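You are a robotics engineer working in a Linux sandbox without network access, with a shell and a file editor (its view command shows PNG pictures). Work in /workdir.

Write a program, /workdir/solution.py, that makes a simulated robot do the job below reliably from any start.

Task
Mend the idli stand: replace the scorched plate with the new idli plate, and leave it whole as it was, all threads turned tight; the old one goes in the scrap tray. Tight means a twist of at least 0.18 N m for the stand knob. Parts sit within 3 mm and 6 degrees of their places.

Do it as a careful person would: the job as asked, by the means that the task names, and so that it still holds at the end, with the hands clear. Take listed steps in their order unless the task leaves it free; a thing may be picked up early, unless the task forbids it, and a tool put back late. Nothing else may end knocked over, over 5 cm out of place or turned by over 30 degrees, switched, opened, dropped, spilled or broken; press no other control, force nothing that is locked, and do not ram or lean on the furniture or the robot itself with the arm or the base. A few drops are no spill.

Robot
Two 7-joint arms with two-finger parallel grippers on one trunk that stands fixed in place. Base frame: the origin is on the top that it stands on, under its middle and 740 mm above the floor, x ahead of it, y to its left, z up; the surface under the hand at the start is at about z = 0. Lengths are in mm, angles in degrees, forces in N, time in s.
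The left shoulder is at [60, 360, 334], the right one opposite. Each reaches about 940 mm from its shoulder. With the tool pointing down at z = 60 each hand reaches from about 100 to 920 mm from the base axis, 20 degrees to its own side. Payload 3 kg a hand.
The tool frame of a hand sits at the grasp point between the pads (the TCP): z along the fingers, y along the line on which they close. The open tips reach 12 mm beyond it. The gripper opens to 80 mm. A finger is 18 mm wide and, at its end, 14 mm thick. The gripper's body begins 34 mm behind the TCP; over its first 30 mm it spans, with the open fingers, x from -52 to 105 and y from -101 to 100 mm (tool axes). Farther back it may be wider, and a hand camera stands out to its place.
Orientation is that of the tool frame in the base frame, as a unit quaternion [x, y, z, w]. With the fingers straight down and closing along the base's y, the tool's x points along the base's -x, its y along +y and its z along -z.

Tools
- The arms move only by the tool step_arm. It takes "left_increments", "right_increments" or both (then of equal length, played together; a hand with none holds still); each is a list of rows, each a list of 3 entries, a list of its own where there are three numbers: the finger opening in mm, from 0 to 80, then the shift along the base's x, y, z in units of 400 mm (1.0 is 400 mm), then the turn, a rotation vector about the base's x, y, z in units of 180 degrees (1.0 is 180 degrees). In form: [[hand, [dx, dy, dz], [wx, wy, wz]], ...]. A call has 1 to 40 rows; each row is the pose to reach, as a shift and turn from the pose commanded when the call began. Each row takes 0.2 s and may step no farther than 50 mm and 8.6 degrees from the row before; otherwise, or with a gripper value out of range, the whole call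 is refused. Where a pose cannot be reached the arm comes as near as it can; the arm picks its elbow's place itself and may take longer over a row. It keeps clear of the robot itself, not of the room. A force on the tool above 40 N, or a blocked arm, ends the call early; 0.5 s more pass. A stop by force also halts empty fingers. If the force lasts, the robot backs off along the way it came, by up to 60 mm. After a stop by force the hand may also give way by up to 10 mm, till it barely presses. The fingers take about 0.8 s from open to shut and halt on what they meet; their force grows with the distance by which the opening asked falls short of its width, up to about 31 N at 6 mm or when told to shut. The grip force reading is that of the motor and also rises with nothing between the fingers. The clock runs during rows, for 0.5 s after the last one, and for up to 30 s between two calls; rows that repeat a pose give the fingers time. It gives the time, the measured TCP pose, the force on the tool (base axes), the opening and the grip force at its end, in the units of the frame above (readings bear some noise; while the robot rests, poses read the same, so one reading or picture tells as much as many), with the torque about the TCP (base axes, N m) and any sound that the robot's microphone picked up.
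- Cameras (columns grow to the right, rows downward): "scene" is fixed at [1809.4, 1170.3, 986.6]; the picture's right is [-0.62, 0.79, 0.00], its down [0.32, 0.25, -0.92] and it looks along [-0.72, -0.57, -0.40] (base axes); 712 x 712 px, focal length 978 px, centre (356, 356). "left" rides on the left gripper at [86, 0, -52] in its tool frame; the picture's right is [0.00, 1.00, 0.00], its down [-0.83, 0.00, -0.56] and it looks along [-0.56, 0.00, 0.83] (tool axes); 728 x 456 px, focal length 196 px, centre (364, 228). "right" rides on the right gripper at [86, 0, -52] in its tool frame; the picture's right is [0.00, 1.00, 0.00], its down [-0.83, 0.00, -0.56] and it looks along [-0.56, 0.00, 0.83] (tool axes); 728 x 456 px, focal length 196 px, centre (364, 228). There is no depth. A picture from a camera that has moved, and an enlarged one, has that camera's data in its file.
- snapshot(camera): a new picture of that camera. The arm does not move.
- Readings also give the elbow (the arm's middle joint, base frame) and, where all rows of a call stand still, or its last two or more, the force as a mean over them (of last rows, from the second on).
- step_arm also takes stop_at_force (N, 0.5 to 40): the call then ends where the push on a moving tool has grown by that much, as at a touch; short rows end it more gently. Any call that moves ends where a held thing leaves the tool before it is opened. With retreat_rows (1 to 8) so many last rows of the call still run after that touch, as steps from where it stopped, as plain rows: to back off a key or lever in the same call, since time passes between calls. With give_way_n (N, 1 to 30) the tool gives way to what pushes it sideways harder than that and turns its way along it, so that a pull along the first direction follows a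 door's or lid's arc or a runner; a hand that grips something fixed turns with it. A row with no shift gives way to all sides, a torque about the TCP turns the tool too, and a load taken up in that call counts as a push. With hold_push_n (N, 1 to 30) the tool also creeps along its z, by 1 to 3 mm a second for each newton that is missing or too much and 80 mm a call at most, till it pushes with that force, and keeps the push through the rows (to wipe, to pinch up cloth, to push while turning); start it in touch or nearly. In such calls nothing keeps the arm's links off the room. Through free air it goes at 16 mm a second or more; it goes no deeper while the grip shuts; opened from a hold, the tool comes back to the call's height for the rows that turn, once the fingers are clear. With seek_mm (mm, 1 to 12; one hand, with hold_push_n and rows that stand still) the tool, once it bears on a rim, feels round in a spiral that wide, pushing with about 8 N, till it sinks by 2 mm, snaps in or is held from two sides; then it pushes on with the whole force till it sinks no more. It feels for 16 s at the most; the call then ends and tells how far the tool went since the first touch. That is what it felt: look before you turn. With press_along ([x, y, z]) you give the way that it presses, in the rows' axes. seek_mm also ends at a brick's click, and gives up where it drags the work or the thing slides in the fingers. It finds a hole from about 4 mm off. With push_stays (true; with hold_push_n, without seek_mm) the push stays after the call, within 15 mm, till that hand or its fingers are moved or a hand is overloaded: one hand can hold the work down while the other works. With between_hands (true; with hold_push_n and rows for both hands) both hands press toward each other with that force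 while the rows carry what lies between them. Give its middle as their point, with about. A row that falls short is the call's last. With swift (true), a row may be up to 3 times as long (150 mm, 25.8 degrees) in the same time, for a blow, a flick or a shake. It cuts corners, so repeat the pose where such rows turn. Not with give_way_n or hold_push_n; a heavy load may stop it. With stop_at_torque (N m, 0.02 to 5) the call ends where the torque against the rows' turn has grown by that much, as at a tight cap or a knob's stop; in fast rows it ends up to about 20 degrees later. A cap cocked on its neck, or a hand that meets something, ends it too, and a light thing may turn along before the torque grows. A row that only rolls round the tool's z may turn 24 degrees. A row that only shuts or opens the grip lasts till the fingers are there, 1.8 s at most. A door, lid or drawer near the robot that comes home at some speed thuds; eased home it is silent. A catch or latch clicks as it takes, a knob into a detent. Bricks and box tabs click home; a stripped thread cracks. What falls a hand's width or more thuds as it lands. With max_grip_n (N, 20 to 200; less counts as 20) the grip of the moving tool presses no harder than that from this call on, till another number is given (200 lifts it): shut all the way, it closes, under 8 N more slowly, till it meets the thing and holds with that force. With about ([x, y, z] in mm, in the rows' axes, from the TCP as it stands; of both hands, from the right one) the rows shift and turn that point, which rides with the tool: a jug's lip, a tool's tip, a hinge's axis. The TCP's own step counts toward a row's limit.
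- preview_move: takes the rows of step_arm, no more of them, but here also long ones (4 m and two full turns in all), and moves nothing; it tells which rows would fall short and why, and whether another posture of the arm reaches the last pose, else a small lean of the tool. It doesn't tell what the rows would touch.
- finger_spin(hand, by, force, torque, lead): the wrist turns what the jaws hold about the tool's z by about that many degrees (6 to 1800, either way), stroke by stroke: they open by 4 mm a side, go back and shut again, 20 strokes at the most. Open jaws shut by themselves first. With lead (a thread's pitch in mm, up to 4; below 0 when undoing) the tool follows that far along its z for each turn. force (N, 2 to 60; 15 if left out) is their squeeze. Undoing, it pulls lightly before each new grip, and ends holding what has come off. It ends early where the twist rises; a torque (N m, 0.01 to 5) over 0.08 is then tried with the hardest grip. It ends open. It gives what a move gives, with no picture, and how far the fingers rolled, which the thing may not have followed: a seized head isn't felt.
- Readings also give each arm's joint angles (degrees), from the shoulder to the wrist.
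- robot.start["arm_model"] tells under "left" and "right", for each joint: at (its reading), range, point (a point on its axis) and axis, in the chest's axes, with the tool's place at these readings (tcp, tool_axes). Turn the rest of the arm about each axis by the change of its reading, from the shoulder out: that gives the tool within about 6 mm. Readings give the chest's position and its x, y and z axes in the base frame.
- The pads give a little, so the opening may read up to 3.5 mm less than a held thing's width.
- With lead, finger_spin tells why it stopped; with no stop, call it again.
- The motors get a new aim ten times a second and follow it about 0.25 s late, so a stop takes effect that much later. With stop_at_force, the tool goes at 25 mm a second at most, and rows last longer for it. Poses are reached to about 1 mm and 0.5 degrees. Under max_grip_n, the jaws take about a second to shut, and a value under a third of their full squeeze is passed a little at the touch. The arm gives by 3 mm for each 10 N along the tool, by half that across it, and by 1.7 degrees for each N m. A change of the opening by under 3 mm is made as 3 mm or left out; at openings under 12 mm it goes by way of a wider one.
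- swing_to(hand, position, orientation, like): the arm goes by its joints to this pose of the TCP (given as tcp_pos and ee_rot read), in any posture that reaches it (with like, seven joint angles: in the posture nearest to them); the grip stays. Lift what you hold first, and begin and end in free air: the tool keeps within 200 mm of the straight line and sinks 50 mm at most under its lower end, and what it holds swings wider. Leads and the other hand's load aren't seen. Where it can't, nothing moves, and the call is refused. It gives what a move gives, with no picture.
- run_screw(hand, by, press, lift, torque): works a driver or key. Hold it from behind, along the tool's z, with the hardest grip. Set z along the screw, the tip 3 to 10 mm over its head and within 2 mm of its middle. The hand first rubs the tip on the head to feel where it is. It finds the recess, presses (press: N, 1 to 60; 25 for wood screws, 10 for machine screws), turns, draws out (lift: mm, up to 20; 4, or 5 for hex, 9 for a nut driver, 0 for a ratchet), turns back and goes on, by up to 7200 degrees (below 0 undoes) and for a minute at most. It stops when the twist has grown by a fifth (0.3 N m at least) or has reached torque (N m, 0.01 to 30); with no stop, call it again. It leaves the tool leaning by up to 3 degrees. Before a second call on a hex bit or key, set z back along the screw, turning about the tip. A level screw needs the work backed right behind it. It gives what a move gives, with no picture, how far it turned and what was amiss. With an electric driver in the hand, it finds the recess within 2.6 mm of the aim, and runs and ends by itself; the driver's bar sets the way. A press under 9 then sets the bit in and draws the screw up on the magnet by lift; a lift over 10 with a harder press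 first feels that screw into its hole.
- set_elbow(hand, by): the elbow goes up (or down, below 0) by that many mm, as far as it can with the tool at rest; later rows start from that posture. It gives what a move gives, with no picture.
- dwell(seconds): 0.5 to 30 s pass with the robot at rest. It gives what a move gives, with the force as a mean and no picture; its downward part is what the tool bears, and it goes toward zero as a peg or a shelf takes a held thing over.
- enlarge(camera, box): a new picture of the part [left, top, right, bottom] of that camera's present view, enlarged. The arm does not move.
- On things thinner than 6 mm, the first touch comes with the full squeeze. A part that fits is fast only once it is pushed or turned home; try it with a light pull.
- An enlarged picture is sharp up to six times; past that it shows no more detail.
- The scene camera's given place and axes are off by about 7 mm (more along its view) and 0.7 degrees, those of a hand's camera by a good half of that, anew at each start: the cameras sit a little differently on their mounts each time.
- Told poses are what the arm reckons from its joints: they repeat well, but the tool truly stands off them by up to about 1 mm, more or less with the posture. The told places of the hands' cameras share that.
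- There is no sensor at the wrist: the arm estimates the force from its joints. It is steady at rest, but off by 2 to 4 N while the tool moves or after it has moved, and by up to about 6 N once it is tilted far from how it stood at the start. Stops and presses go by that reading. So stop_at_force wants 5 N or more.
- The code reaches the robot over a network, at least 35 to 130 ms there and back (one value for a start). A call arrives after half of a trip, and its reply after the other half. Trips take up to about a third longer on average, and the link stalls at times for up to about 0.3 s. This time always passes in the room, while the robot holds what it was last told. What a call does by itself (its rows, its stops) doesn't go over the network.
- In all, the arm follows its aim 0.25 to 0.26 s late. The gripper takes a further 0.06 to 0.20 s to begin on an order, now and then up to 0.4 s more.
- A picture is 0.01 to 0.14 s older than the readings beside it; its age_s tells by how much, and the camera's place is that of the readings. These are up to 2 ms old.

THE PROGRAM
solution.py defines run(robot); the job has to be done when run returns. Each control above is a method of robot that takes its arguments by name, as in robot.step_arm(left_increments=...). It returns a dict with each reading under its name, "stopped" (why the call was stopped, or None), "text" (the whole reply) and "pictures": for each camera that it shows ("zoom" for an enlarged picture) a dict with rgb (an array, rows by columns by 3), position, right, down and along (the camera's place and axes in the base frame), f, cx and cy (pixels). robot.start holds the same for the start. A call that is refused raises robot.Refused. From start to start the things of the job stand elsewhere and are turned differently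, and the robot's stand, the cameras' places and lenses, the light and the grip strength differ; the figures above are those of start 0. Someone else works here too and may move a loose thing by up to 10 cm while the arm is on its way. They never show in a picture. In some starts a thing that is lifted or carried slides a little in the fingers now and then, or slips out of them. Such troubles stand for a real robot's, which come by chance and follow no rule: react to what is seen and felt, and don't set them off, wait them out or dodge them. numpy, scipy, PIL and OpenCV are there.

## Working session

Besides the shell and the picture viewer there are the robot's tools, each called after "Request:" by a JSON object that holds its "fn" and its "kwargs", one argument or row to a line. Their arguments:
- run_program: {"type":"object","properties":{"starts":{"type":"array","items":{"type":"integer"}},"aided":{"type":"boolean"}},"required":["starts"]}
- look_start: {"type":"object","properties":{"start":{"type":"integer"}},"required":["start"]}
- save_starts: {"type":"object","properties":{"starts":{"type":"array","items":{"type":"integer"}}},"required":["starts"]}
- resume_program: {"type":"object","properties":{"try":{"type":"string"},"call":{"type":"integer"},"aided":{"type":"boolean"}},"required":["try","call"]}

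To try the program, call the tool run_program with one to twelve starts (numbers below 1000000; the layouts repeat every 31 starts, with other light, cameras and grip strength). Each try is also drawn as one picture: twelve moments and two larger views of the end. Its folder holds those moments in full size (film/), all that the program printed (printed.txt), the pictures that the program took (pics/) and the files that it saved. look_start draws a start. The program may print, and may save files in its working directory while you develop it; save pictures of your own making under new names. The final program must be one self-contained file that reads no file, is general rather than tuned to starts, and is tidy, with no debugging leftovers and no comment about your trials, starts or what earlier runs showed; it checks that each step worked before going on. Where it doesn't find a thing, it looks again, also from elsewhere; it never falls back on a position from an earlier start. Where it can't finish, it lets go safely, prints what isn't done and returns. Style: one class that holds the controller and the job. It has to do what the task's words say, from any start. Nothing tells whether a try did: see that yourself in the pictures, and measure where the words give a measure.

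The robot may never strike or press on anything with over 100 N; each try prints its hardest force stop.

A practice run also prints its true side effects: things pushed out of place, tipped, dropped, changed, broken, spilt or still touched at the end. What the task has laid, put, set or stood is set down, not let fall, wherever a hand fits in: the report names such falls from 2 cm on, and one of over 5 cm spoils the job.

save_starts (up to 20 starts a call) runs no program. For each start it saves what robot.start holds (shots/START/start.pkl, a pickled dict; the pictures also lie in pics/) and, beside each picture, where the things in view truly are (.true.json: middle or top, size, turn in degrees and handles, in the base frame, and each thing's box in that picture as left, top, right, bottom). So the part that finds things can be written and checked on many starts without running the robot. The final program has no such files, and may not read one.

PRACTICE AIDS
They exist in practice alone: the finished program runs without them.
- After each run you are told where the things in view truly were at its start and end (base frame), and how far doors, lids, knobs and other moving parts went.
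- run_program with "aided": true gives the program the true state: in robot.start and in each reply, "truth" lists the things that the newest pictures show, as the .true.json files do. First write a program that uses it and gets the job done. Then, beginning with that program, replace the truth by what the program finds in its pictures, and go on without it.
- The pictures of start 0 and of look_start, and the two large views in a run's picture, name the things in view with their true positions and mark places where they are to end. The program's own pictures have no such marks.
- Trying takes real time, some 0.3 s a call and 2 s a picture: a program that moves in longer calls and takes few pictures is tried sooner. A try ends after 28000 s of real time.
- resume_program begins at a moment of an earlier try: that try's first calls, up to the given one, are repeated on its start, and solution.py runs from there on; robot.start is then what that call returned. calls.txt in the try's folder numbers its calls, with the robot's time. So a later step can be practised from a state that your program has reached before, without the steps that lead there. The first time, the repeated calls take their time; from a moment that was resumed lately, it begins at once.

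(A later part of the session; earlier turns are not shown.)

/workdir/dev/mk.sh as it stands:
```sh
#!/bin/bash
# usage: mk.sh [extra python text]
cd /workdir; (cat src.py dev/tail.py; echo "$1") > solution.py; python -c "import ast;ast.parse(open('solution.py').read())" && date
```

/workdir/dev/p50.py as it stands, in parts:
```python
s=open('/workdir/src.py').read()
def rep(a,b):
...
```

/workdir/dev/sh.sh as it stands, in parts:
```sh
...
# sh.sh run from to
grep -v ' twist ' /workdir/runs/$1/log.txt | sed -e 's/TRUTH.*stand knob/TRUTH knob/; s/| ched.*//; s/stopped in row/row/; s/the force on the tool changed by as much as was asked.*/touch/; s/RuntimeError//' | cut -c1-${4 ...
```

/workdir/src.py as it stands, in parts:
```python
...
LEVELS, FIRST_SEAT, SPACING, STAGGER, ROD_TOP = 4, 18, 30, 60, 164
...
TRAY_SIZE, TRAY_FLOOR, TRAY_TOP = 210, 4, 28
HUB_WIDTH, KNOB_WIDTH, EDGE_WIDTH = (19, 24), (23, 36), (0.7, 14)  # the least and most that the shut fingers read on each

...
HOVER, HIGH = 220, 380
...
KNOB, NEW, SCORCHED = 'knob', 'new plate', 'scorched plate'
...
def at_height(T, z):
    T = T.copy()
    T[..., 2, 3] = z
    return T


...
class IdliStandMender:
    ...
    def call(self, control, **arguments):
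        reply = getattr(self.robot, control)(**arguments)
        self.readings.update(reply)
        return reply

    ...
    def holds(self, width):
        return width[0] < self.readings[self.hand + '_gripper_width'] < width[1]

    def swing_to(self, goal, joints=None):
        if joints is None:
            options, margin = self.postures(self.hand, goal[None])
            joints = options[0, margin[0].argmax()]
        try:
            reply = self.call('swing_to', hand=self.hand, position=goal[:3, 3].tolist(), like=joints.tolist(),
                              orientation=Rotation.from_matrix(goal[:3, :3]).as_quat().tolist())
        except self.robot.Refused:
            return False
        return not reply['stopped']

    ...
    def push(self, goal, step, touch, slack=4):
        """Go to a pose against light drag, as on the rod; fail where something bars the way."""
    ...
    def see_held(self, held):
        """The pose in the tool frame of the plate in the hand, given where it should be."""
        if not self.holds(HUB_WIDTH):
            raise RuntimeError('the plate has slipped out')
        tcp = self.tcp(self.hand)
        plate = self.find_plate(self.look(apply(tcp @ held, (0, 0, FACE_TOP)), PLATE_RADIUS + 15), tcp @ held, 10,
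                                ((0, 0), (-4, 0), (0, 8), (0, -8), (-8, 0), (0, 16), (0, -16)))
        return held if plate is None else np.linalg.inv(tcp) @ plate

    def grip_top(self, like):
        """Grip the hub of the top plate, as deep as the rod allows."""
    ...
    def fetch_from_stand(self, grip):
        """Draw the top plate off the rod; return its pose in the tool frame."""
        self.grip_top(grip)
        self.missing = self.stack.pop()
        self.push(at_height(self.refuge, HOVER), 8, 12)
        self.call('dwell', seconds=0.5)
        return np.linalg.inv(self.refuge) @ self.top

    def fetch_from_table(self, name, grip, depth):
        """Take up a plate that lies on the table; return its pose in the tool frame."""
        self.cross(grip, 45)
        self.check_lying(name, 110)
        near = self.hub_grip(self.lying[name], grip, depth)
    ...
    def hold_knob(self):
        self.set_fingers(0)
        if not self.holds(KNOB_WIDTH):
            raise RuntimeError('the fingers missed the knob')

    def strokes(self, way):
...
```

View /tmp/m1.png

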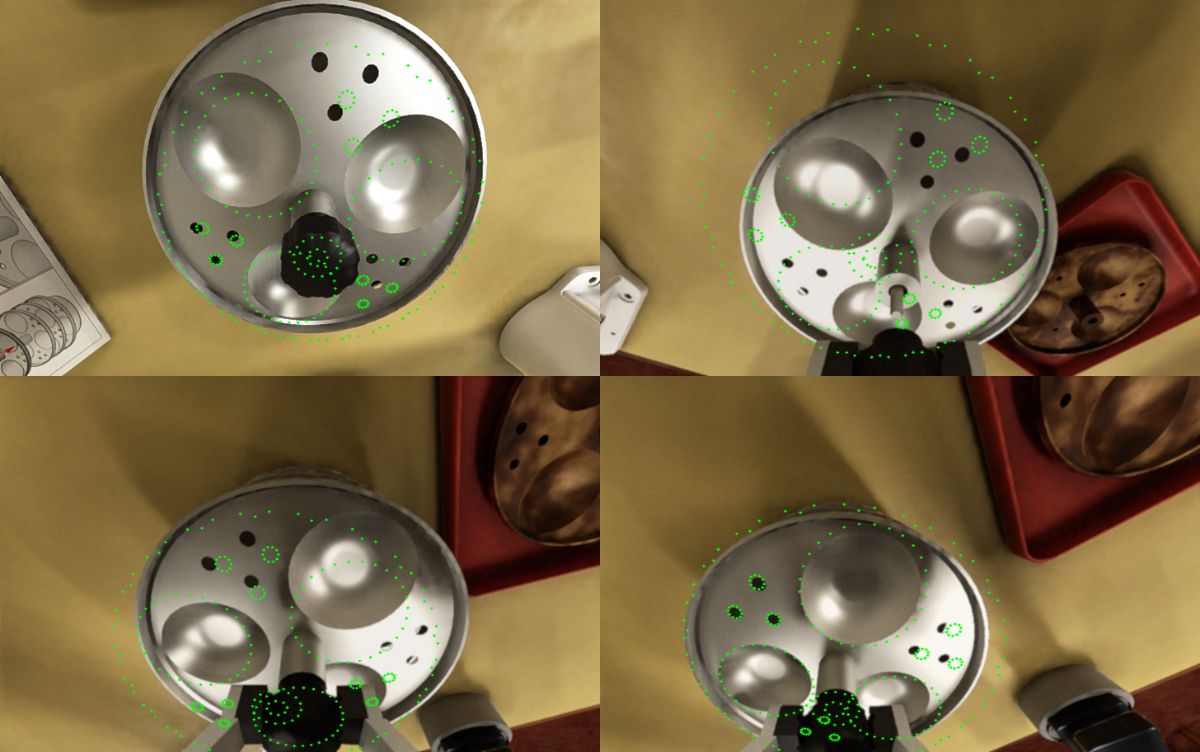

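```bash
cd /workdir; cat > dev/p51.py <<'E'
s=open('/workdir/src.py').read()
def rep(a,b):
    global s
    assert s.count(a)==1,(s.count(a),a)
    s=s.replace(a,b)
rep('(19, 24), (23, 36)','(18, 24), (23, 36)')
rep('''        """Draw the top plate off the rod; return its pose in the tool frame."""
        self.grip_top(grip)
        self.missing = self.stack.pop()
        self.push(at_height(self.refuge, HOVER), 8, 12)
        self.call('dwell', seconds=0.5)
''','''        """Draw the top plate off the rod; return its pose in the tool frame.

        It goes up in stages: fingers that lose the plate shut on the rod, and would take the whole stand along.
        """
        self.grip_top(grip)
        self.missing = self.stack.pop()
        for z in np.linspace(self.refuge[2, 3], HOVER, LEVELS + 2 - len(self.stack))[1:]:
            self.push(at_height(self.refuge, z), 8, 12)
            self.call('dwell', seconds=0.5)
            self.check_held(HUB_WIDTH, 'plate')
''')
rep('''        if not self.holds(HUB_WIDTH):
            raise RuntimeError('the plate has slipped out')
''','''        self.check_held(HUB_WIDTH, 'plate')
''')
rep('''        if not self.holds(KNOB_WIDTH):
            raise RuntimeError('the knob has slipped out')
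''','''        self.check_held(KNOB_WIDTH, KNOB)
''')
rep('''    def swing_to(self, goal, joints=None):''','''    def check_held(self, width, name):
        if not self.holds(width):
            raise RuntimeError('the %s has slipped out' % name)

    def swing_to(self, goal, joints=None):''')
open('/workdir/src.py','w').write(s)
E
python dev/p51.py; dev/mk.sh "def HOOK(d):
    # emulate a slip on the rod: the fingers lose the hub part way up and shut again
    push=d.push; done=set()
    def p(goal,step,touch,slack=4):
        level=len(d.stack)
        if (step,touch)==(8,12) and level not in done and level in (0,2,3) and d.tcp(d.hand)[2,3]>d.refuge[2,3]+(40 if level==0 else 10):
            done.add(level); d.set_fingers(26); d.set_fingers(0); d.log('SLIP',level,d.readings[d.hand+'_gripper_width'])
        return push(goal,step,touch,slack)
    d.push=p; d.mend()"
```

```text
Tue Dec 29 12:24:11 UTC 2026
```

Request:
{"fn": "run_program", "kwargs": {
  "starts": [230,255,220],
  "aided": true
}}

```text
start 230: the program ran to its end; ended at 1461 s after 942 calls; force stops 0; side effects: none; picture: runs/054_start230/film.png
truly, at the start (base frame, mm): idli stand foot middle [321.0, 104.0, 82.0], turned -65.0 degrees; idli plate middle [345.0, 268.0, 21.0], turned 29.0 degrees; idli plate middle [321.0, 104.0, 69.0], turned 18.0 degrees; idli plate middle [322.0, 104.0, 99.0], turned -31.0 degrees; idli plate middle [321.0, 104.0, 129.0], turned 29.0 degrees; stand knob middle [321.0, 104.0, 163.0], turned -64.0 degrees; scorched plate middle [322.0, 104.0, 39.0], turned -32.0 degrees; scrap top [301.0, -154.0, 4.0], turned -102.0 degrees; idli stand leaflet middle [659.0, 3.0, 133.0], turned -98.0 degrees; scrap tray middle [301.0, -154.0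, 14.0], turned -102.0 degrees
truly, at the end (base frame, mm): idli stand foot middle [315.0, 74.0, 82.0], turned -67.0 degrees; idli plate middle [315.0, 74.0, 39.0], turned -25.0 degrees; idli plate middle [315.0, 75.0, 69.0], turned 35.0 degrees; idli plate middle [315.0, 74.0, 99.0], turned -25.0 degrees; idli plate middle [316.0, 74.0, 129.0], turned 155.0 degrees; stand knob middle [315.0, 74.0, 163.0], turned -29.0 degrees; scorched plate middle [301.0, -154.0, 25.0], turned -15.0 degrees; scrap top [301.0, -154.0, 4.0], turned -102.0 degrees
loosen: the stand is not as it was left
unstack: the plate has slipped out
unstack: the plate has slipped out
unstack: the plate has slipped out
Done: the stand is mended, its knob tightened with about 0.49 N m.

start 255: the program ran to its end; ended at 2310 s after 1075 calls; force stops 115, the hardest at 364 N; side effects: none; picture: runs/054_start255/film.png
truly, at the start (base frame, mm): idli plate middle [257.0, 241.0, 23.0], turned -68.0 degrees; idli plate middle [215.0, 120.0, 69.0], turned -52.0 degrees; idli plate middle [215.0, 120.0, 99.0], turned -112.0 degrees; idli plate middle [215.0, 120.0, 129.0], turned -52.0 degrees; stand knob middle [215.0, 120.0, 163.0], turned -112.0 degrees; scorched plate middle [215.0, 120.0, 39.0], turned -113.0 degrees; scrap top [241.0, -149.0, 4.0], turned -100.0 degrees; idli stand leaflet middle [619.0, -65.0, 133.0], turned -85.0 degrees; scrap tray middle [241.0, -149.0, 14.0], turned -100.0 degrees
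truly, at the end (base frame, mm): idli stand foot middle [221.0, 114.0, 87.0], turned -108.0 degrees; idli plate middle [260.0, 250.0, 30.0], turned -62.0 degrees; idli plate middle [222.0, 115.0, 74.0], turned -55.0 degrees; idli plate middle [220.0, 113.0, 104.0], turned -119.0 degrees; idli plate middle [430.0, 390.0, 21.0], turned -59.0 degrees; stand knob middle [380.0, 0.0, 13.0], turned -29.0 degrees; scorched plate middle [222.0, 118.0, 44.0], turned -116.0 degrees; scrap top [241.0, -149.0, 4.0], turned -100.0 degrees
take knob off: the right hand stopped in row 8 (right hand): the held thing left the tool; the commanded pose is now the measured one
unstack: the plate has slipped out
unstack: the plate has slipped out
recover: no arm gets a view of [882. -85.]
recover: no arm gets a view of [882. -85.]
recover: the stand is nowhere to be seen
recover: no arm gets a view of [882. -85.]
recover: no arm gets a view of [882. -85.]
recover: no arm gets a view of [882. -85.]
recover: no arm gets a view of [882. -85.]
recover: no arm gets a view of [882. -85.]
Not done: the scorched plate is not in the scrap tray; the new plate is not on the stand; the stand lacks plates; the knob has not been screwed on tight; the work has not been looked over.

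start 220: the program ran to its end; ended at 1249 s after 886 calls; force stops 0; side effects: none; picture: runs/054_start220/film.png
truly, at the start (base frame, mm): idli stand foot middle [369.0, 232.0, 82.0], turned -36.0 degrees; idli plate middle [245.0, 368.0, 21.0], turned -78.0 degrees; idli plate middle [369.0, 232.0, 69.0], turned 24.0 degrees; idli plate middle [368.0, 232.0, 99.0], turned -36.0 degrees; idli plate middle [369.0, 232.0, 129.0], turned 24.0 degrees; stand knob middle [369.0, 232.0, 163.0], turned -36.0 degrees; scorched plate middle [369.0, 232.0, 39.0], turned -36.0 degrees; scrap top [270.0, -13.0, 4.0], turned -89.0 degrees; idli stand leaflet middle [660.0, 242.0, 133.0], turned -85.0 degrees
truly, at the end (base frame, mm): idli stand foot middle [368.0, 235.0, 82.0], turned -35.0 degrees; idli plate middle [369.0, 235.0, 39.0], turned -35.0 degrees; idli plate middle [368.0, 235.0, 69.0], turned 24.0 degrees; idli plate middle [368.0, 234.0, 99.0], turned -36.0 degrees; idli plate middle [368.0, 234.0, 129.0], turned 24.0 degrees; scorched plate middle [271.0, -12.0, 25.0], turned -26.0 degrees; scrap top [270.0, -13.0, 4.0], turned -89.0 degrees
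unstack: the plate has slipped out
unstack: the plate has slipped out
unstack: the plate has slipped out
Done: the stand is mended, its knob tightened with about 0.47 N m.
```

```bash
cd /workdir; cp src.py solution.py; grep -v ' twist ' runs/054_start255/log.txt | grep -v 'see_stand' | sed -e 's/stopped in row/row/; s/the force on the tool changed by as much as was asked.*/touch/; s/RuntimeError//; s/idli plate/p/g; s/stand //g; s/the commanded pose is now.*//' | awk '/SLIP/{c++} c>=1' | cut -c1-250 | head -48
```

```text
 278  435.8 . SLIP 3 0.0
 279  435.8 . EXTRA {'head pan, tilt': [2.1, 59.5]}
 280  438.2 . EXTRA {'head pan, tilt': [2.1, 59.5]}
 280  439.4 . ! unstack ('the plate has slipped out') at ['unstack', 'fetch_from_stand', 'check_held'] <219.0 119.4 219.9 y-60.3 t137.9> 0.0
 280  439.4 > recover
 281  439.4 . EXTRA {'head pan, tilt': [2.1, 59.5]}
 283  441.1 . EXTRA {'head pan, tilt': [2.1, 59.5]}
 284  442.0 . EXTRA {'head pan, tilt': [2.1, 59.5]}
 286  443.1 . EXTRA {'head pan, tilt': [2.1, 59.5]}
 287  445.9 . EXTRA {'head pan, tilt': [2.1, 59.5]}
 288  448.7 . EXTRA {'head pan, tilt': [2.1, 59.5]}
 290  449.9 TRUTH foot [218, 121, 82] y-109 t0 | p [256, 246, 21] y-65 t0 | p [218, 121, 69] y-55 t0 | p [219, 121, 99] y-115 t0 | p [218, 121, 129] y-59 t0 | knob [380, 0, 13] y-29 t0 | ched plate [218, 120, 39] y-116 t0
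 290  449.9 > unstack
 291  449.9 . EXTRA {'head pan, tilt': [2.1, 59.5]}
 293  456.6 . EXTRA {'head pan, tilt': [2.1, 59.5]}
 294  458.6 . EXTRA {'head pan, tilt': [2.1, 59.5]}
 294  459.7 . set_out r -> (<219.2 121.0 150.0 y-60.0 t138.0>,<430.0 390.0 39.0 y-60.0 t138.0>) [ 67  55 -17  59  62  59  89]
 296  459.7 . EXTRA {'head pan, tilt': [2.1, 59.5]}
 297  463.1 . EXTRA {'head pan, tilt': [2.1, 59.5]}
 299  464.2 . EXTRA {'head pan, tilt': [2.1, 59.5]}
 300  465.3 . EXTRA {'head pan, tilt': [2.1, 59.5]}
 301  467.0 . EXTRA {'head pan, tilt': [2.1, 59.5]}
 302  468.1 . EXTRA {'head pan, tilt': [2.1, 59.5]}
 303  468.9 . EXTRA {'head pan, tilt': [2.1, 59.5]}
 304  470.1 . EXTRA {'head pan, tilt': [2.1, 59.5]}
 305  470.9 . EXTRA {'head pan, tilt': [2.1, 59.5]}
 306  472.0 . EXTRA {'head pan, tilt': [2.1, 59.5]}
 307  472.9 . EXTRA {'head pan, tilt': [2.1, 59.5]}
 308  474.9 . EXTRA {'head pan, tilt': [2.1, 59.5]}
 308  476.5 . grip_top r -> None <219.6 119.6 146.6 y-60.2 t138.1> 20.2 35.1
 309  476.5 . EXTRA {'head pan, tilt': [2.1, 59.5]}
 310  479.0 . EXTRA {'head pan, tilt': [2.1, 59.5]}
 311  480.2 . EXTRA {'head pan, tilt': [2.1, 59.5]}
 312  482.6 . EXTRA {'head pan, tilt': [2.1, 59.5]}
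 313  483.8 . see_held r -> <-24.7 0.0 29.7 y-24.1 t138.0> q0.60 <219.0 120.7 181.1 y-29.3 t0.1>
 314  483.8 . EXTRA {'head pan, tilt': [2.1, 59.5]}
 315  488.5 . EXTRA {'head pan, tilt': [2.1, 59.5]}
 316  489.7 . see_held r -> <-24.1 0.2 29.9 y-24.1 t138.1> q0.57 <430.1 390.3 181.6 y-29.4 t0.1>
 317  489.7 . EXTRA {'head pan, tilt': [2.1, 59.5]}
 318  498.1 . STOP step_arm right [431.0, 388.6, 38.7] F [0.3, -2.6, 1.4] M [0.12, 0.1, 0.08] w 20.2 row 7 (right hand): touch
 318  498.1 . EXTRA {'head pan, tilt': [2.1, 59.5]}
 319  500.4 . EXTRA {'head pan, tilt': [2.1, 59.5]}
 321  501.8 . EXTRA {'head pan, tilt': [2.1, 59.5]}
 322  504.4 . EXTRA {'head pan, tilt': [2.1, 59.5]}
 323  505.5 . see_lying r plate 4 25 -> <430.6 390.1 0.7 y-29.4 t0.1> q0.58
 324  505.5 TRUTH foot [218, 121, 82] y-109 t0 | p [256, 246, 21] y-65 t0 | p [218, 121, 69] y-55 t0 | p [219, 121, 99] y-115 t0 | p [430, 390, 21] y-59 t0 | knob [380, 0, 13] y-29 t0 | ched plate [218, 120, 39] y-116 t0
 324  505.5 > unstack
 326  505.5 . EXTRA {'head pan, tilt': [2.1, 59.5]}
```

View /workdir/runs/054_start255/film.png

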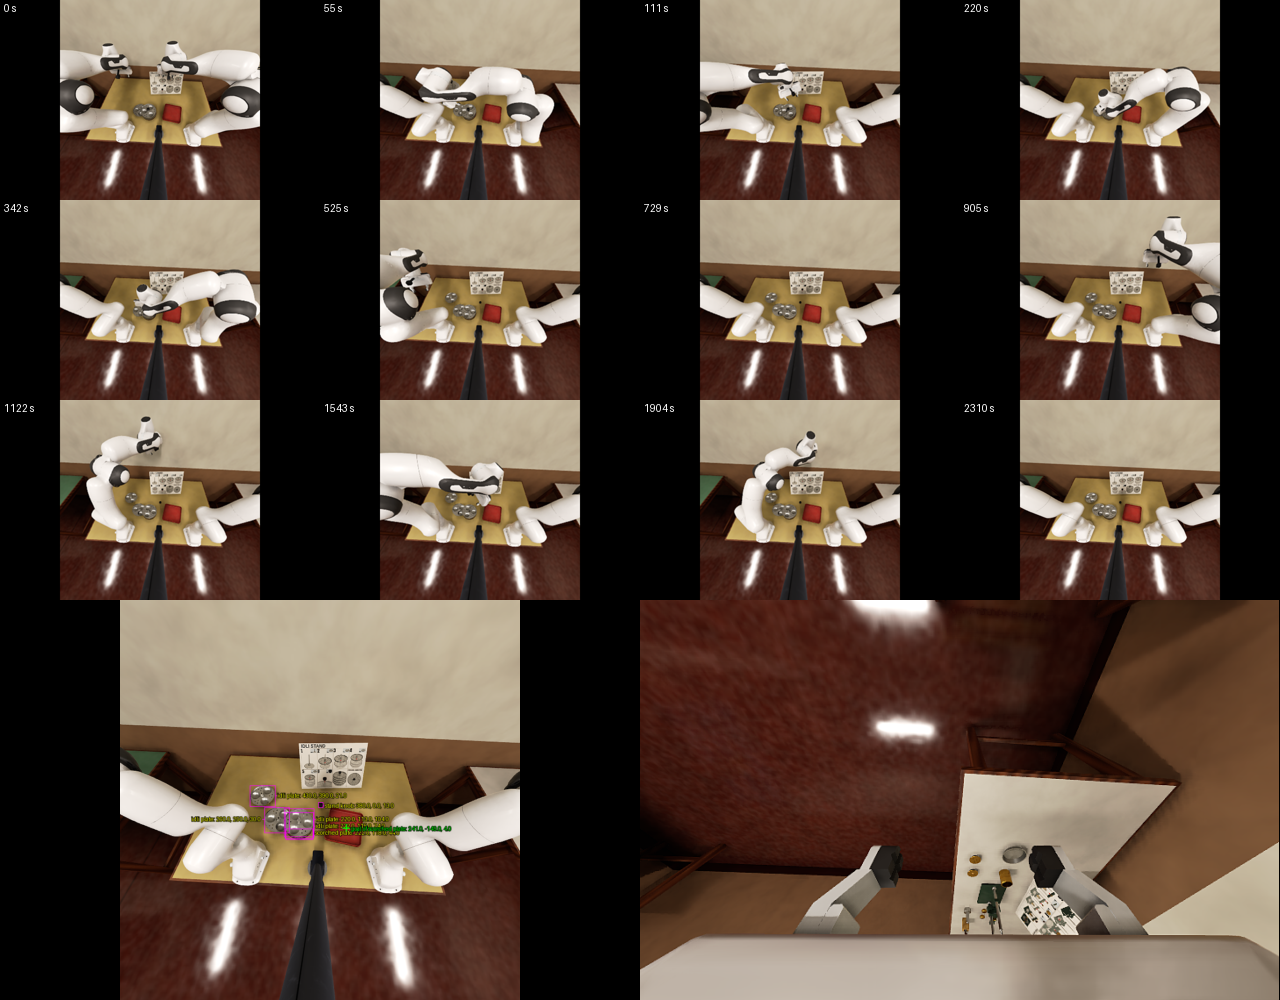

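```bash
cd /workdir; wc -l src.py; grep -v -E 'twist|EXTRA' runs/054_start255/log.txt | cut -c1-220 | sed -n 1,400p | tail -n 260 | head -150
```

```text
1587 src.py
   0    0.0 > survey
  23   48.7 . > search_stand (view,view,view,view)
  26   56.5 . . see_stand r -> 4 <210.1 116.2 103.1 y-22.3 t0.1> False q0.53
  45   79.8 . calibrate r right -> None [-3.58  2.06 -4.26] [-0.38 -0.31  0.04] <215.8 120.5 107.7 y-22.4 t1.0>
  69  120.2 . calibrate l left -> None [1.3  1.37 3.78] [-0.57  0.28 -0.43] <215.6 119.9 108.1 y-22.3 t0.1>
  69  120.2 . > search_plate (view,view,view,view)
  74  129.2 . search_tray l -> <234.1 -154.5 4.0 y-0.0 t0.0>
  75  129.2 TRUTH stand foot [215, 120, 82] y-112 t0 | idli plate [257, 241, 23] y-68 t4 | idli plate [215, 120, 69] y-52 t0 | idli plate [215, 120, 99] y-112 t0 | idli plate [215, 120, 129] y-52 t0 | stand knob [215, 12
  75  129.2 > loosen
  82  148.5 . set_out r -> (<215.6 119.9 167.0 y150.0 t180.0>,<215.6 119.9 167.0 y150.0 t180.0>) [ 66   2   6 135  -1  44 -78]
  83  148.5 . see_stand r -> 4 <216.2 120.6 108.3 y-22.4 t0.3> False q0.52
  97  164.6 . see_stand r -> 4 <217.3 120.4 108.0 y-21.7 t0.1> False q0.58
  99  166.6 . see_stand r -> 4 <217.4 120.5 107.8 y-21.7 t0.2> False q0.55
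 101  169.9 . see_stand r -> 4 <217.6 121.2 107.8 y-21.2 t0.3> False q0.62
 107  179.7 . see_stand r -> 4 <217.0 121.0 107.7 y-22.0 t0.2> False q0.59
 113  189.6 . see_stand r -> 4 <216.9 121.1 107.8 y-22.4 t0.4> False q0.59
 119  199.4 . see_stand r -> 4 <216.7 121.4 107.8 y-22.8 t0.3> False q0.57
 125  208.6 . see_stand r -> 4 <217.0 121.3 107.9 y-23.1 t0.3> False q0.59
 131  218.0 . see_stand r -> 4 <216.4 122.3 107.7 y-23.6 t0.9> False q0.55
 137  227.1 . see_stand r -> 4 <217.0 121.9 107.9 y-23.6 t0.5> False q0.61
 143  236.9 . see_stand r -> 4 <216.9 122.1 107.9 y-23.9 t0.5> False q0.57
 149  246.7 . see_stand r -> 4 <216.8 121.9 108.0 y-24.4 t0.5> False q0.58
 155  255.8 . see_stand r -> 4 <217.3 122.2 107.5 y-24.8 t0.3> False q0.56
 161  265.4 . see_stand r -> 4 <217.0 122.4 107.9 y-25.2 t0.3> False q0.58
 167  274.9 . see_stand r -> 4 <217.6 122.4 107.6 y-25.3 t0.6> False q0.59
 173  284.7 . see_stand r -> 4 <217.7 122.8 107.6 y-25.1 t0.4> False q0.53
 179  294.0 . see_stand r -> 4 <217.2 122.7 108.0 y-25.0 t0.4> False q0.58
 185  303.3 . see_stand r -> 4 <217.4 122.3 107.7 y-25.0 t0.6> False q0.61
 190  308.4 TRUTH stand foot [216, 122, 82] y-108 t0 | idli plate [256, 246, 21] y-65 t0 | idli plate [217, 122, 69] y-55 t0 | idli plate [217, 122, 99] y-115 t0 | idli plate [217, 122, 129] y-55 t0 | stand knob [216, 12
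 190  308.4 > take_knob_off
 196  321.2 . set_out r -> (<217.5 122.4 167.0 y-0.0 t180.0>,<380.0 -10.0 17.0 y-0.0 t180.0>) [ 62  -3 -15 141  -1  42  48]
 200  324.7 . see_stand r -> 4 <216.7 121.8 108.1 y-24.9 t0.1> False q0.68
 209  335.4 . close_on r knob (23,36) -> None <217.2 121.5 173.4 y0.2 t179.8> 29.9 35.0
 212  337.7 . see_stand r -> 4 <217.0 122.0 108.1 y-24.9 t0.2> False q0.63
 213  337.7 . STOP step_arm right [217.5, 121.8, 218.4] F [-0.1, -0.4, -3.0] M [0.11, 0.1, -0.06] w 0.0 stopped in row 8 (right hand): the held thing left the tool; the commanded pose is now the measured one {}
 213  340.1 . ! take_knob_off RuntimeError('the right hand stopped in row 8 (right hand): the held thing left the tool; the commanded pose is now the measured one') at ['take_knob_off', 'lift', 'move'] <217.5 121.8 218.4
 213  340.1 > recover
 222  350.5 . see_stand r -> 4 <217.6 122.5 107.5 y-24.9 t1.5> False q0.45
 222  350.5 . > search_knob
 224  350.5 TRUTH idli plate [256, 246, 21] y-65 t0 | idli plate [217, 122, 69] y-55 t0 | idli plate [217, 122, 99] y-115 t0 | idli plate [217, 122, 129] y-55 t0 | stand knob [216, 122, 169] y-28 t0 | ched plate [216, 12
 224  350.5 > take_knob_off
 228  359.2 . set_out r -> (<217.6 122.9 167.0 y105.0 t180.0>,<380.0 0.0 17.0 y105.0 t180.0>) [ 64  -2 -15 139  -1  43 -56]
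 232  362.7 . see_stand r -> 4 <217.9 121.9 108.2 y-25.1 t0.3> False q0.59
 240  373.1 . close_on r knob (23,36) -> None <217.0 121.7 172.5 y105.2 t179.9> 29.6 35.0
 243  375.6 . see_stand r -> 4 <219.5 121.3 107.9 y-25.3 t0.1> False q0.61
 248  391.7 . STOP step_arm right [380.9, -0.3, 16.5] F [0.9, -1.3, -0.5] M [0.17, 0.01, 0.11] w 29.6 stopped in row 6 (right hand): the force on the tool changed by as much as was asked; the commanded pose now l {}
 253  399.2 . see_lying r knob 40 -> <380.6 0.4 0.0 y-0.0 t0.0> q0.61
 254  399.2 TRUTH stand foot [218, 121, 82] y-109 t0 | idli plate [256, 246, 21] y-65 t0 | idli plate [218, 121, 69] y-55 t0 | idli plate [218, 121, 99] y-115 t0 | idli plate [218, 121, 129] y-55 t0 | stand knob [380, 0,
 254  399.2 > unstack
 260  412.9 . set_out r -> (<219.5 121.3 150.0 y-60.0 t138.0>,<430.0 390.0 39.0 y-60.0 t138.0>) [ 66  55 -14  60  59  58  90]
 264  417.4 . see_stand r -> 4 <218.6 121.6 108.2 y-25.4 t0.1> False q0.61
 274  429.8 . grip_top r -> None <219.3 120.2 146.4 y-60.3 t137.9> 20.2 35.1
 278  435.8 . SLIP 3 0.0
 280  439.4 . ! unstack RuntimeError('the plate has slipped out') at ['unstack', 'fetch_from_stand', 'check_held'] <219.0 119.4 219.9 y-60.3 t137.9> 0.0
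 280  439.4 > recover
 289  449.9 . see_stand r -> 4 <219.4 121.0 107.6 y-29.1 t1.0> False q0.50
 290  449.9 TRUTH stand foot [218, 121, 82] y-109 t0 | idli plate [256, 246, 21] y-65 t0 | idli plate [218, 121, 69] y-55 t0 | idli plate [219, 121, 99] y-115 t0 | idli plate [218, 121, 129] y-59 t0 | stand knob [380, 0,
 290  449.9 > unstack
 294  459.7 . set_out r -> (<219.2 121.0 150.0 y-60.0 t138.0>,<430.0 390.0 39.0 y-60.0 t138.0>) [ 67  55 -17  59  62  59  89]
 298  464.2 . see_stand r -> 4 <218.6 121.2 108.3 y-29.3 t0.1> False q0.63
 308  476.5 . grip_top r -> None <219.6 119.6 146.6 y-60.2 t138.1> 20.2 35.1
 313  483.8 . see_held r -> <-24.7 0.0 29.7 y-24.1 t138.0> q0.60 <219.0 120.7 181.1 y-29.3 t0.1>
 316  489.7 . see_held r -> <-24.1 0.2 29.9 y-24.1 t138.1> q0.57 <430.1 390.3 181.6 y-29.4 t0.1>
 318  498.1 . STOP step_arm right [431.0, 388.6, 38.7] F [0.3, -2.6, 1.4] M [0.12, 0.1, 0.08] w 20.2 stopped in row 7 (right hand): the force on the tool changed by as much as was asked; the commanded pose now l {}
 323  505.5 . see_lying r plate 4 25 -> <430.6 390.1 0.7 y-29.4 t0.1> q0.58
 324  505.5 TRUTH stand foot [218, 121, 82] y-109 t0 | idli plate [256, 246, 21] y-65 t0 | idli plate [218, 121, 69] y-55 t0 | idli plate [219, 121, 99] y-115 t0 | idli plate [430, 390, 21] y-59 t0 | stand knob [380, 0, 
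 324  505.5 > unstack
 333  527.9 . set_out l -> (<218.7 121.2 120.0 y15.0 t138.0>,<270.0 490.0 39.0 y15.0 t138.0>) [-25 -16  -1 153  -8  84  -7]
 337  533.0 . see_stand l -> 3 <219.3 120.9 78.0 y34.8 t0.1> False q0.93
 347  545.9 . grip_top l -> None <222.2 121.4 116.3 y14.9 t138.1> 20.2 34.7
 351  552.2 . SLIP 2 7.5
 353  555.6 . ! unstack RuntimeError('the plate has slipped out') at ['unstack', 'fetch_from_stand', 'check_held'] <222.0 121.0 185.7 y14.9 t138.1> 7.5
 353  555.6 > recover
 354  555.6 . STOP step_arm left [222.4, 121.3, 161.1] F [0.3, 1.7, -7.0] M [0.13, -0.15, -0.03] w 7.5 stopped in row 6 (left hand): the force on the tool changed by as much as was asked; the commanded pose now li {}
 355  557.9 . STOP step_arm left [222.7, 120.8, 160.8] F [0.3, 1.2, -5.8] M [0.09, -0.01, 0.0] w 7.5 stopped in row 2 (left hand): the force on the tool changed by as much as was asked; the commanded pose now li {}
 356  559.1 . STOP step_arm left [222.7, 121.2, 161.0] F [-0.5, 0.2, -7.0] M [0.39, -0.08, -0.12] w 7.5 stopped in row 4 (left hand): the force on the tool changed by as much as was asked; the commanded pose now li {}
 365  570.5 . see_stand l -> None <219.3 120.9 78.0 y34.8 t0.1> False q0.85
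 365  570.5 . > search_stand
 370  579.2 . . see_stand l -> None <219.3 120.9 78.0 y34.8 t0.1> False q0.95
 373  583.9 . . see_stand l -> None <219.3 120.9 78.0 y34.8 t0.1> False q0.13
 381  609.4 . . see_stand r -> None <219.3 120.9 78.0 y34.8 t0.1> False q0.14
 384  620.3 . . see_stand r -> None <219.3 120.9 78.0 y34.8 t0.1> False q0.61
 392  641.4 . . see_stand l -> None <219.3 120.9 78.0 y34.8 t0.1> False q0.93
 395  647.3 . . see_stand l -> None <219.3 120.9 78.0 y34.8 t0.1> False q0.17
 403  669.2 . . see_stand r -> None <219.3 120.9 78.0 y34.8 t0.1> False q0.12
 406  676.9 . . see_stand r -> None <219.3 120.9 78.0 y34.8 t0.1> False q0.14
 407  676.9 . . STOP swing_to right [777.8, -167.8, 390.8] F [-1.0, -0.9, 0.0] M [0.21, -0.17, 0.02] w 79.8 stopped (right hand): the force on the tool passed its limit at 40 N (the readings are from after the stop); t {
 416  704.7 . . see_stand l -> None <219.3 120.9 78.0 y34.8 t0.1> False q0.15
 434  759.0 . . see_stand r -> 1 <261.0 251.3 21.2 y-33.6 t2.5> False q0.38
 434  759.0 . > search_plate
 485  872.5 . . STOP swing_to right [740.9, -332.6, 386.7] F [-3.0, -0.2, -1.6] M [0.09, -0.18, 0.08] w 79.8 stopped (right hand): the force on the tool passed its limit at 155 N (the readings are from after the stop);  
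 487  880.5 . . STOP swing_to right [770.3, -148.7, 431.3] F [1.9, 0.8, -1.4] M [-0.15, 0.22, -0.14] w 79.8 stopped (right hand): the force on the tool passed its limit at 105 N (the readings are from after the stop);  {
 488  884.0 . . STOP swing_to right [772.8, -149.1, 430.0] F [0.5, 0.3, -0.8] M [-0.14, 0.12, 0.05] w 79.8 stopped (right hand): the force on the tool passed its limit at 64 N (the readings are from after the stop); t {}
 490  888.7 . . STOP swing_to right [745.5, -168.6, 465.6] F [-4.0, 0.5, -1.6] M [-0.03, -0.15, -0.01] w 79.8 stopped (right hand): the force on the tool passed its limit at 179 N (the readings are from after the stop); 
 491  891.4 . . STOP swing_to right [750.4, -164.7, 463.0] F [-0.7, -1.2, -1.0] M [0.09, 0.03, -0.22] w 79.8 stopped (right hand): the force on the tool passed its limit at 54 N (the readings are from after the stop); t 
 493  895.5 . . STOP swing_to right [764.5, -109.5, 437.3] F [-2.6, -1.3, 0.3] M [0.01, -0.29, -0.27] w 79.8 stopped (right hand): the force on the tool passed its limit at 113 N (the readings are from after the stop);  
 494  899.5 . . STOP swing_to right [770.3, -109.0, 436.6] F [-1.3, -1.6, -2.0] M [0.28, 0.01, -0.26] w 79.8 stopped (right hand): the force on the tool passed its limit at 49 N (the readings are from after the stop); t 
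 496  904.8 . . STOP swing_to right [746.1, -192.6, 488.3] F [-2.4, -0.4, -2.5] M [0.02, 0.13, -0.05] w 79.8 stopped (right hand): the force on the tool passed its limit at 185 N (the readings are from after the stop);  
 500  918.0 . . STOP swing_to left [773.8, 276.6, 459.9] F [-6.1, 3.2, -2.5] M [-0.27, -0.6, 0.58] w 80.0 stopped (left hand): the force on the tool passed its limit at 152 N (the readings are from after the stop); t {}
 502  926.0 . . STOP swing_to left [761.1, -0.2, 414.5] F [0.1, 2.2, -1.2] M [-0.09, -0.02, -0.33] w 80.0 stopped (left hand): the force on the tool passed its limit at 46 N (the readings are from after the stop); th {}
 503  930.3 . . STOP swing_to left [767.0, 0.7, 411.1] F [-1.3, 2.8, -1.4] M [-0.38, -0.33, -0.04] w 80.0 stopped (left hand): the force on the tool passed its limit at 52 N (the readings are from after the stop); th {}
 505  936.0 . . STOP swing_to left [767.1, 85.5, 447.3] F [0.9, 2.9, 0.1] M [-0.14, -0.07, -0.43] w 80.0 stopped (left hand): the force on the tool passed its limit at 74 N (the readings are from after the stop); th {}
 506  939.9 . . STOP swing_to left [771.1, 84.8, 444.6] F [-0.6, 1.7, 0.3] M [-0.12, -0.13, -0.1] w 80.0 stopped (left hand): the force on the tool passed its limit at 49 N (the readings are from after the stop); th {}
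 508  944.9 . . STOP swing_to left [751.7, 117.0, 466.8] F [-1.0, 3.8, -1.3] M [-0.49, -0.18, 0.09] w 80.0 stopped (left hand): the force on the tool passed its limit at 180 N (the readings are from after the stop); t {}
 509  948.0 . . STOP swing_to left [753.3, 114.2, 467.4] F [0.9, 1.1, -1.1] M [-0.14, 0.09, -0.02] w 80.0 stopped (left hand): the force on the tool passed its limit at 40 N (the readings are from after the stop); th {}
 511  952.1 . . STOP swing_to left [774.5, -37.1, 403.6] F [0.8, 1.5, -0.3] M [-0.16, -0.07, -0.19] w 80.0 stopped (left hand): the force on the tool passed its limit at 50 N (the readings are from after the stop); th {}
 511  955.9 . . ! search_plate RuntimeError('no arm gets a view of [882. -85.]') at ['search_plate', 'search', 'confirm', 'go_over'] <774.5 -37.1 403.6 y-162.5 t149.8> 80.0
 511  955.9 . ! recover RuntimeError('no arm gets a view of [882. -85.]') at ['recover', 'search_plate', 'search', 'confirm', 'go_over'] <774.5 -37.1 403.6 y-162.5 t149.8> 80.0
 511  955.9 > recover
 518  964.0 . see_stand l -> 1 <260.7 249.9 22.8 y-32.7 t4.1> False q0.47
 518  964.0 . > search_plate
 560 1054.7 . . STOP swing_to right [740.9, -331.3, 387.5] F [0.8, 0.1, -1.8] M [-0.04, 0.04, -0.06] w 79.8 stopped (right hand): the force on the tool passed its limit at 168 N (the readings are from after the stop);  {
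 562 1062.7 . . STOP swing_to right [771.4, -147.5, 431.1] F [-3.1, 0.8, -2.0] M [-0.15, -0.2, 0.14] w 79.8 stopped (right hand): the force on the tool passed its limit at 116 N (the readings are from after the stop);  {
 563 1066.2 . . STOP swing_to right [777.0, -145.7, 430.4] F [0.8, 1.0, -2.0] M [-0.12, -0.02, -0.03] w 79.8 stopped (right hand): the force on the tool passed its limit at 108 N (the readings are from after the stop);  
 565 1070.9 . . STOP swing_to right [745.7, -169.3, 465.7] F [-2.8, -1.0, -1.5] M [0.03, -0.11, 0.01] w 79.8 stopped (right hand): the force on the tool passed its limit at 202 N (the readings are from after the stop);  
 566 1073.7 . . STOP swing_to right [749.0, -170.9, 464.1] F [-11.9, -3.9, -1.4] M [0.25, -0.7, -0.25] w 79.8 stopped (right hand): the force on the tool passed its limit at 49 N (the readings are from after the stop); t
 568 1077.7 . . STOP swing_to right [765.9, -107.7, 435.7] F [-1.1, -1.0, -1.1] M [0.17, 0.08, -0.05] w 79.8 stopped (right hand): the force on the tool passed its limit at 111 N (the readings are from after the stop);  
 569 1081.7 . . STOP swing_to right [769.3, -107.0, 434.2] F [-1.1, -0.1, -1.2] M [0.08, 0.04, 0.1] w 79.8 stopped (right hand): the force on the tool passed its limit at 50 N (the readings are from after the stop); t {}
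 571 1086.9 . . STOP swing_to right [748.4, -195.9, 487.4] F [-1.9, -0.9, -1.9] M [0.04, 0.04, -0.15] w 79.8 stopped (right hand): the force on the tool passed its limit at 190 N (the readings are from after the stop);  
 575 1100.2 . . STOP swing_to left [761.1, 317.3, 478.3] F [-3.5, 3.0, -0.3] M [-0.27, -0.4, -0.44] w 80.0 stopped (left hand): the force on the tool passed its limit at 231 N (the readings are from after the stop); t {}
 577 1107.6 . . STOP swing_to left [761.8, -0.8, 415.7] F [1.1, 1.8, 1.6] M [-0.21, -0.07, -0.15] w 80.0 stopped (left hand): the force on the tool passed its limit at 129 N (the readings are from after the stop); t {}
 578 1111.9 . . STOP swing_to left [767.7, -1.2, 411.2] F [0.2, 1.9, -1.3] M [-0.15, -0.23, -0.08] w 80.0 stopped (left hand): the force on the tool passed its limit at 53 N (the readings are from after the stop); th {}
 580 1117.6 . . STOP swing_to left [767.3, 85.0, 446.7] F [-0.8, 2.4, -0.4] M [-0.13, -0.14, 0.14] w 80.0 stopped (left hand): the force on the tool passed its limit at 126 N (the readings are from after the stop); t {}
 581 1121.5 . . STOP swing_to left [774.0, 84.0, 444.5] F [1.8, 3.9, -0.5] M [-0.35, 0.09, -0.06] w 80.0 stopped (left hand): the force on the tool passed its limit at 58 N (the readings are from after the stop); th {}
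 583 1126.5 . . STOP swing_to left [752.0, 115.1, 466.0] F [-2.0, 1.1, -2.1] M [-0.24, -0.19, -0.23] w 80.0 stopped (left hand): the force on the tool passed its limit at 156 N (the readings are from after the stop); t {
 584 1129.6 . . STOP swing_to left [753.7, 115.8, 464.7] F [-8.2, -0.8, -1.6] M [0.04, -0.3, -0.87] w 80.0 stopped (left hand): the force on the tool passed its limit at 40 N (the readings are from after the stop); th {}
 586 1133.7 . . STOP swing_to left [774.7, -37.8, 402.0] F [0.0, 1.5, -2.6] M [-0.31, -0.17, 0.08] w 80.0 stopped (left hand): the force on the tool passed its limit at 85 N (the readings are from after the stop); th {}
 586 1137.5 . . ! search_plate RuntimeError('no arm gets a view of [882. -85.]') at ['search_plate', 'search', 'confirm', 'go_over'] <774.7 -37.8 402.0 y-162.3 t149.7> 80.0
 586 1137.5 . ! recover RuntimeError('no arm gets a view of [882. -85.]') at ['recover', 'search_plate', 'search', 'confirm', 'go_over'] <774.7 -37.8 402.0 y-162.3 t149.7> 80.0
 586 1137.5 > recover
 593 1145.6 . see_stand l -> None <260.7 249.9 22.8 y-32.7 t4.1> False q0.23
 593 1145.6 . > search_stand
 598 1155.4 . . see_stand l -> None <260.7 249.9 22.8 y-32.7 t4.1> False q0.94
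 601 1160.4 . . see_stand l -> None <260.7 249.9 22.8 y-32.7 t4.1> False q0.14
 609 1185.4 . . see_stand r -> None <260.7 249.9 22.8 y-32.7 t4.1> False q0.18
 612 1195.8 . . see_stand r -> None <260.7 249.9 22.8 y-32.7 t4.1> False q0.59
 620 1216.2 . . see_stand l -> None <260.7 249.9 22.8 y-32.7 t4.1> False q0.93
 623 1222.0 . . see_stand l -> None <260.7 249.9 22.8 y-32.7 t4.1> False q0.18
 631 1243.6 . . see_stand r -> None <260.7 249.9 22.8 y-32.7 t4.1> False q0.12
 639 1266.7 . . see_stand l -> None <260.7 249.9 22.8 y-32.7 t4.1> False q0.17
 652 1301.3 . . see_stand l -> None <260.7 249.9 22.8 y-32.7 t4.1> False q0.14
 657 1318.9 . . ! search_stand RuntimeError('the stand is nowhere to be seen') at ['search_stand', 'search'] <300.1 -60.0 379.6 y30.0 t146.0> 79.8
 657 1318.9 . ! recover RuntimeError('the stand is nowhere to be seen') at ['recover', 'search_stand', 'search'] <300.1 -60.0 379.6 y30.0 t146.0> 79.8
 657 1318.9 > recover
 667 1338.3 . see_stand l -> 1 <261.3 251.5 15.1 y-32.8 t1.6> False q0.53
 667 1338.3 . > search_plate
 718 1445.9 . . STOP swing_to right [740.9, -335.3, 388.1] F [-9.8, -3.2, 2.5] M [0.19, -0.96, -0.36] w 79.8 stopped (right hand): the force on the tool passed its limit at 163 N (the readings are from after the stop);  
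 720 1453.9 . . STOP swing_to right [769.7, -149.8, 432.0] F [-4.7, -2.2, 0.0] M [0.36, -0.37, -0.01] w 79.8 stopped (right hand): the force on the tool passed its limit at 111 N (the readings are from after the stop);  
 721 1457.4 . . STOP swing_to right [773.7, -146.6, 431.8] F [0.3, -0.2, 0.8] M [0.09, 0.03, 0.06] w 79.8 stopped (right hand): the force on the tool passed its limit at 75 N (the readings are from after the stop); t {}
 723 1462.1 . . STOP swing_to right [745.8, -169.1, 465.7] F [-3.8, 0.1, -0.3] M [0.03, -0.18, 0.13] w 79.8 stopped (right hand): the force on the tool passed its limit at 188 N (the readings are from after the stop);  {
```

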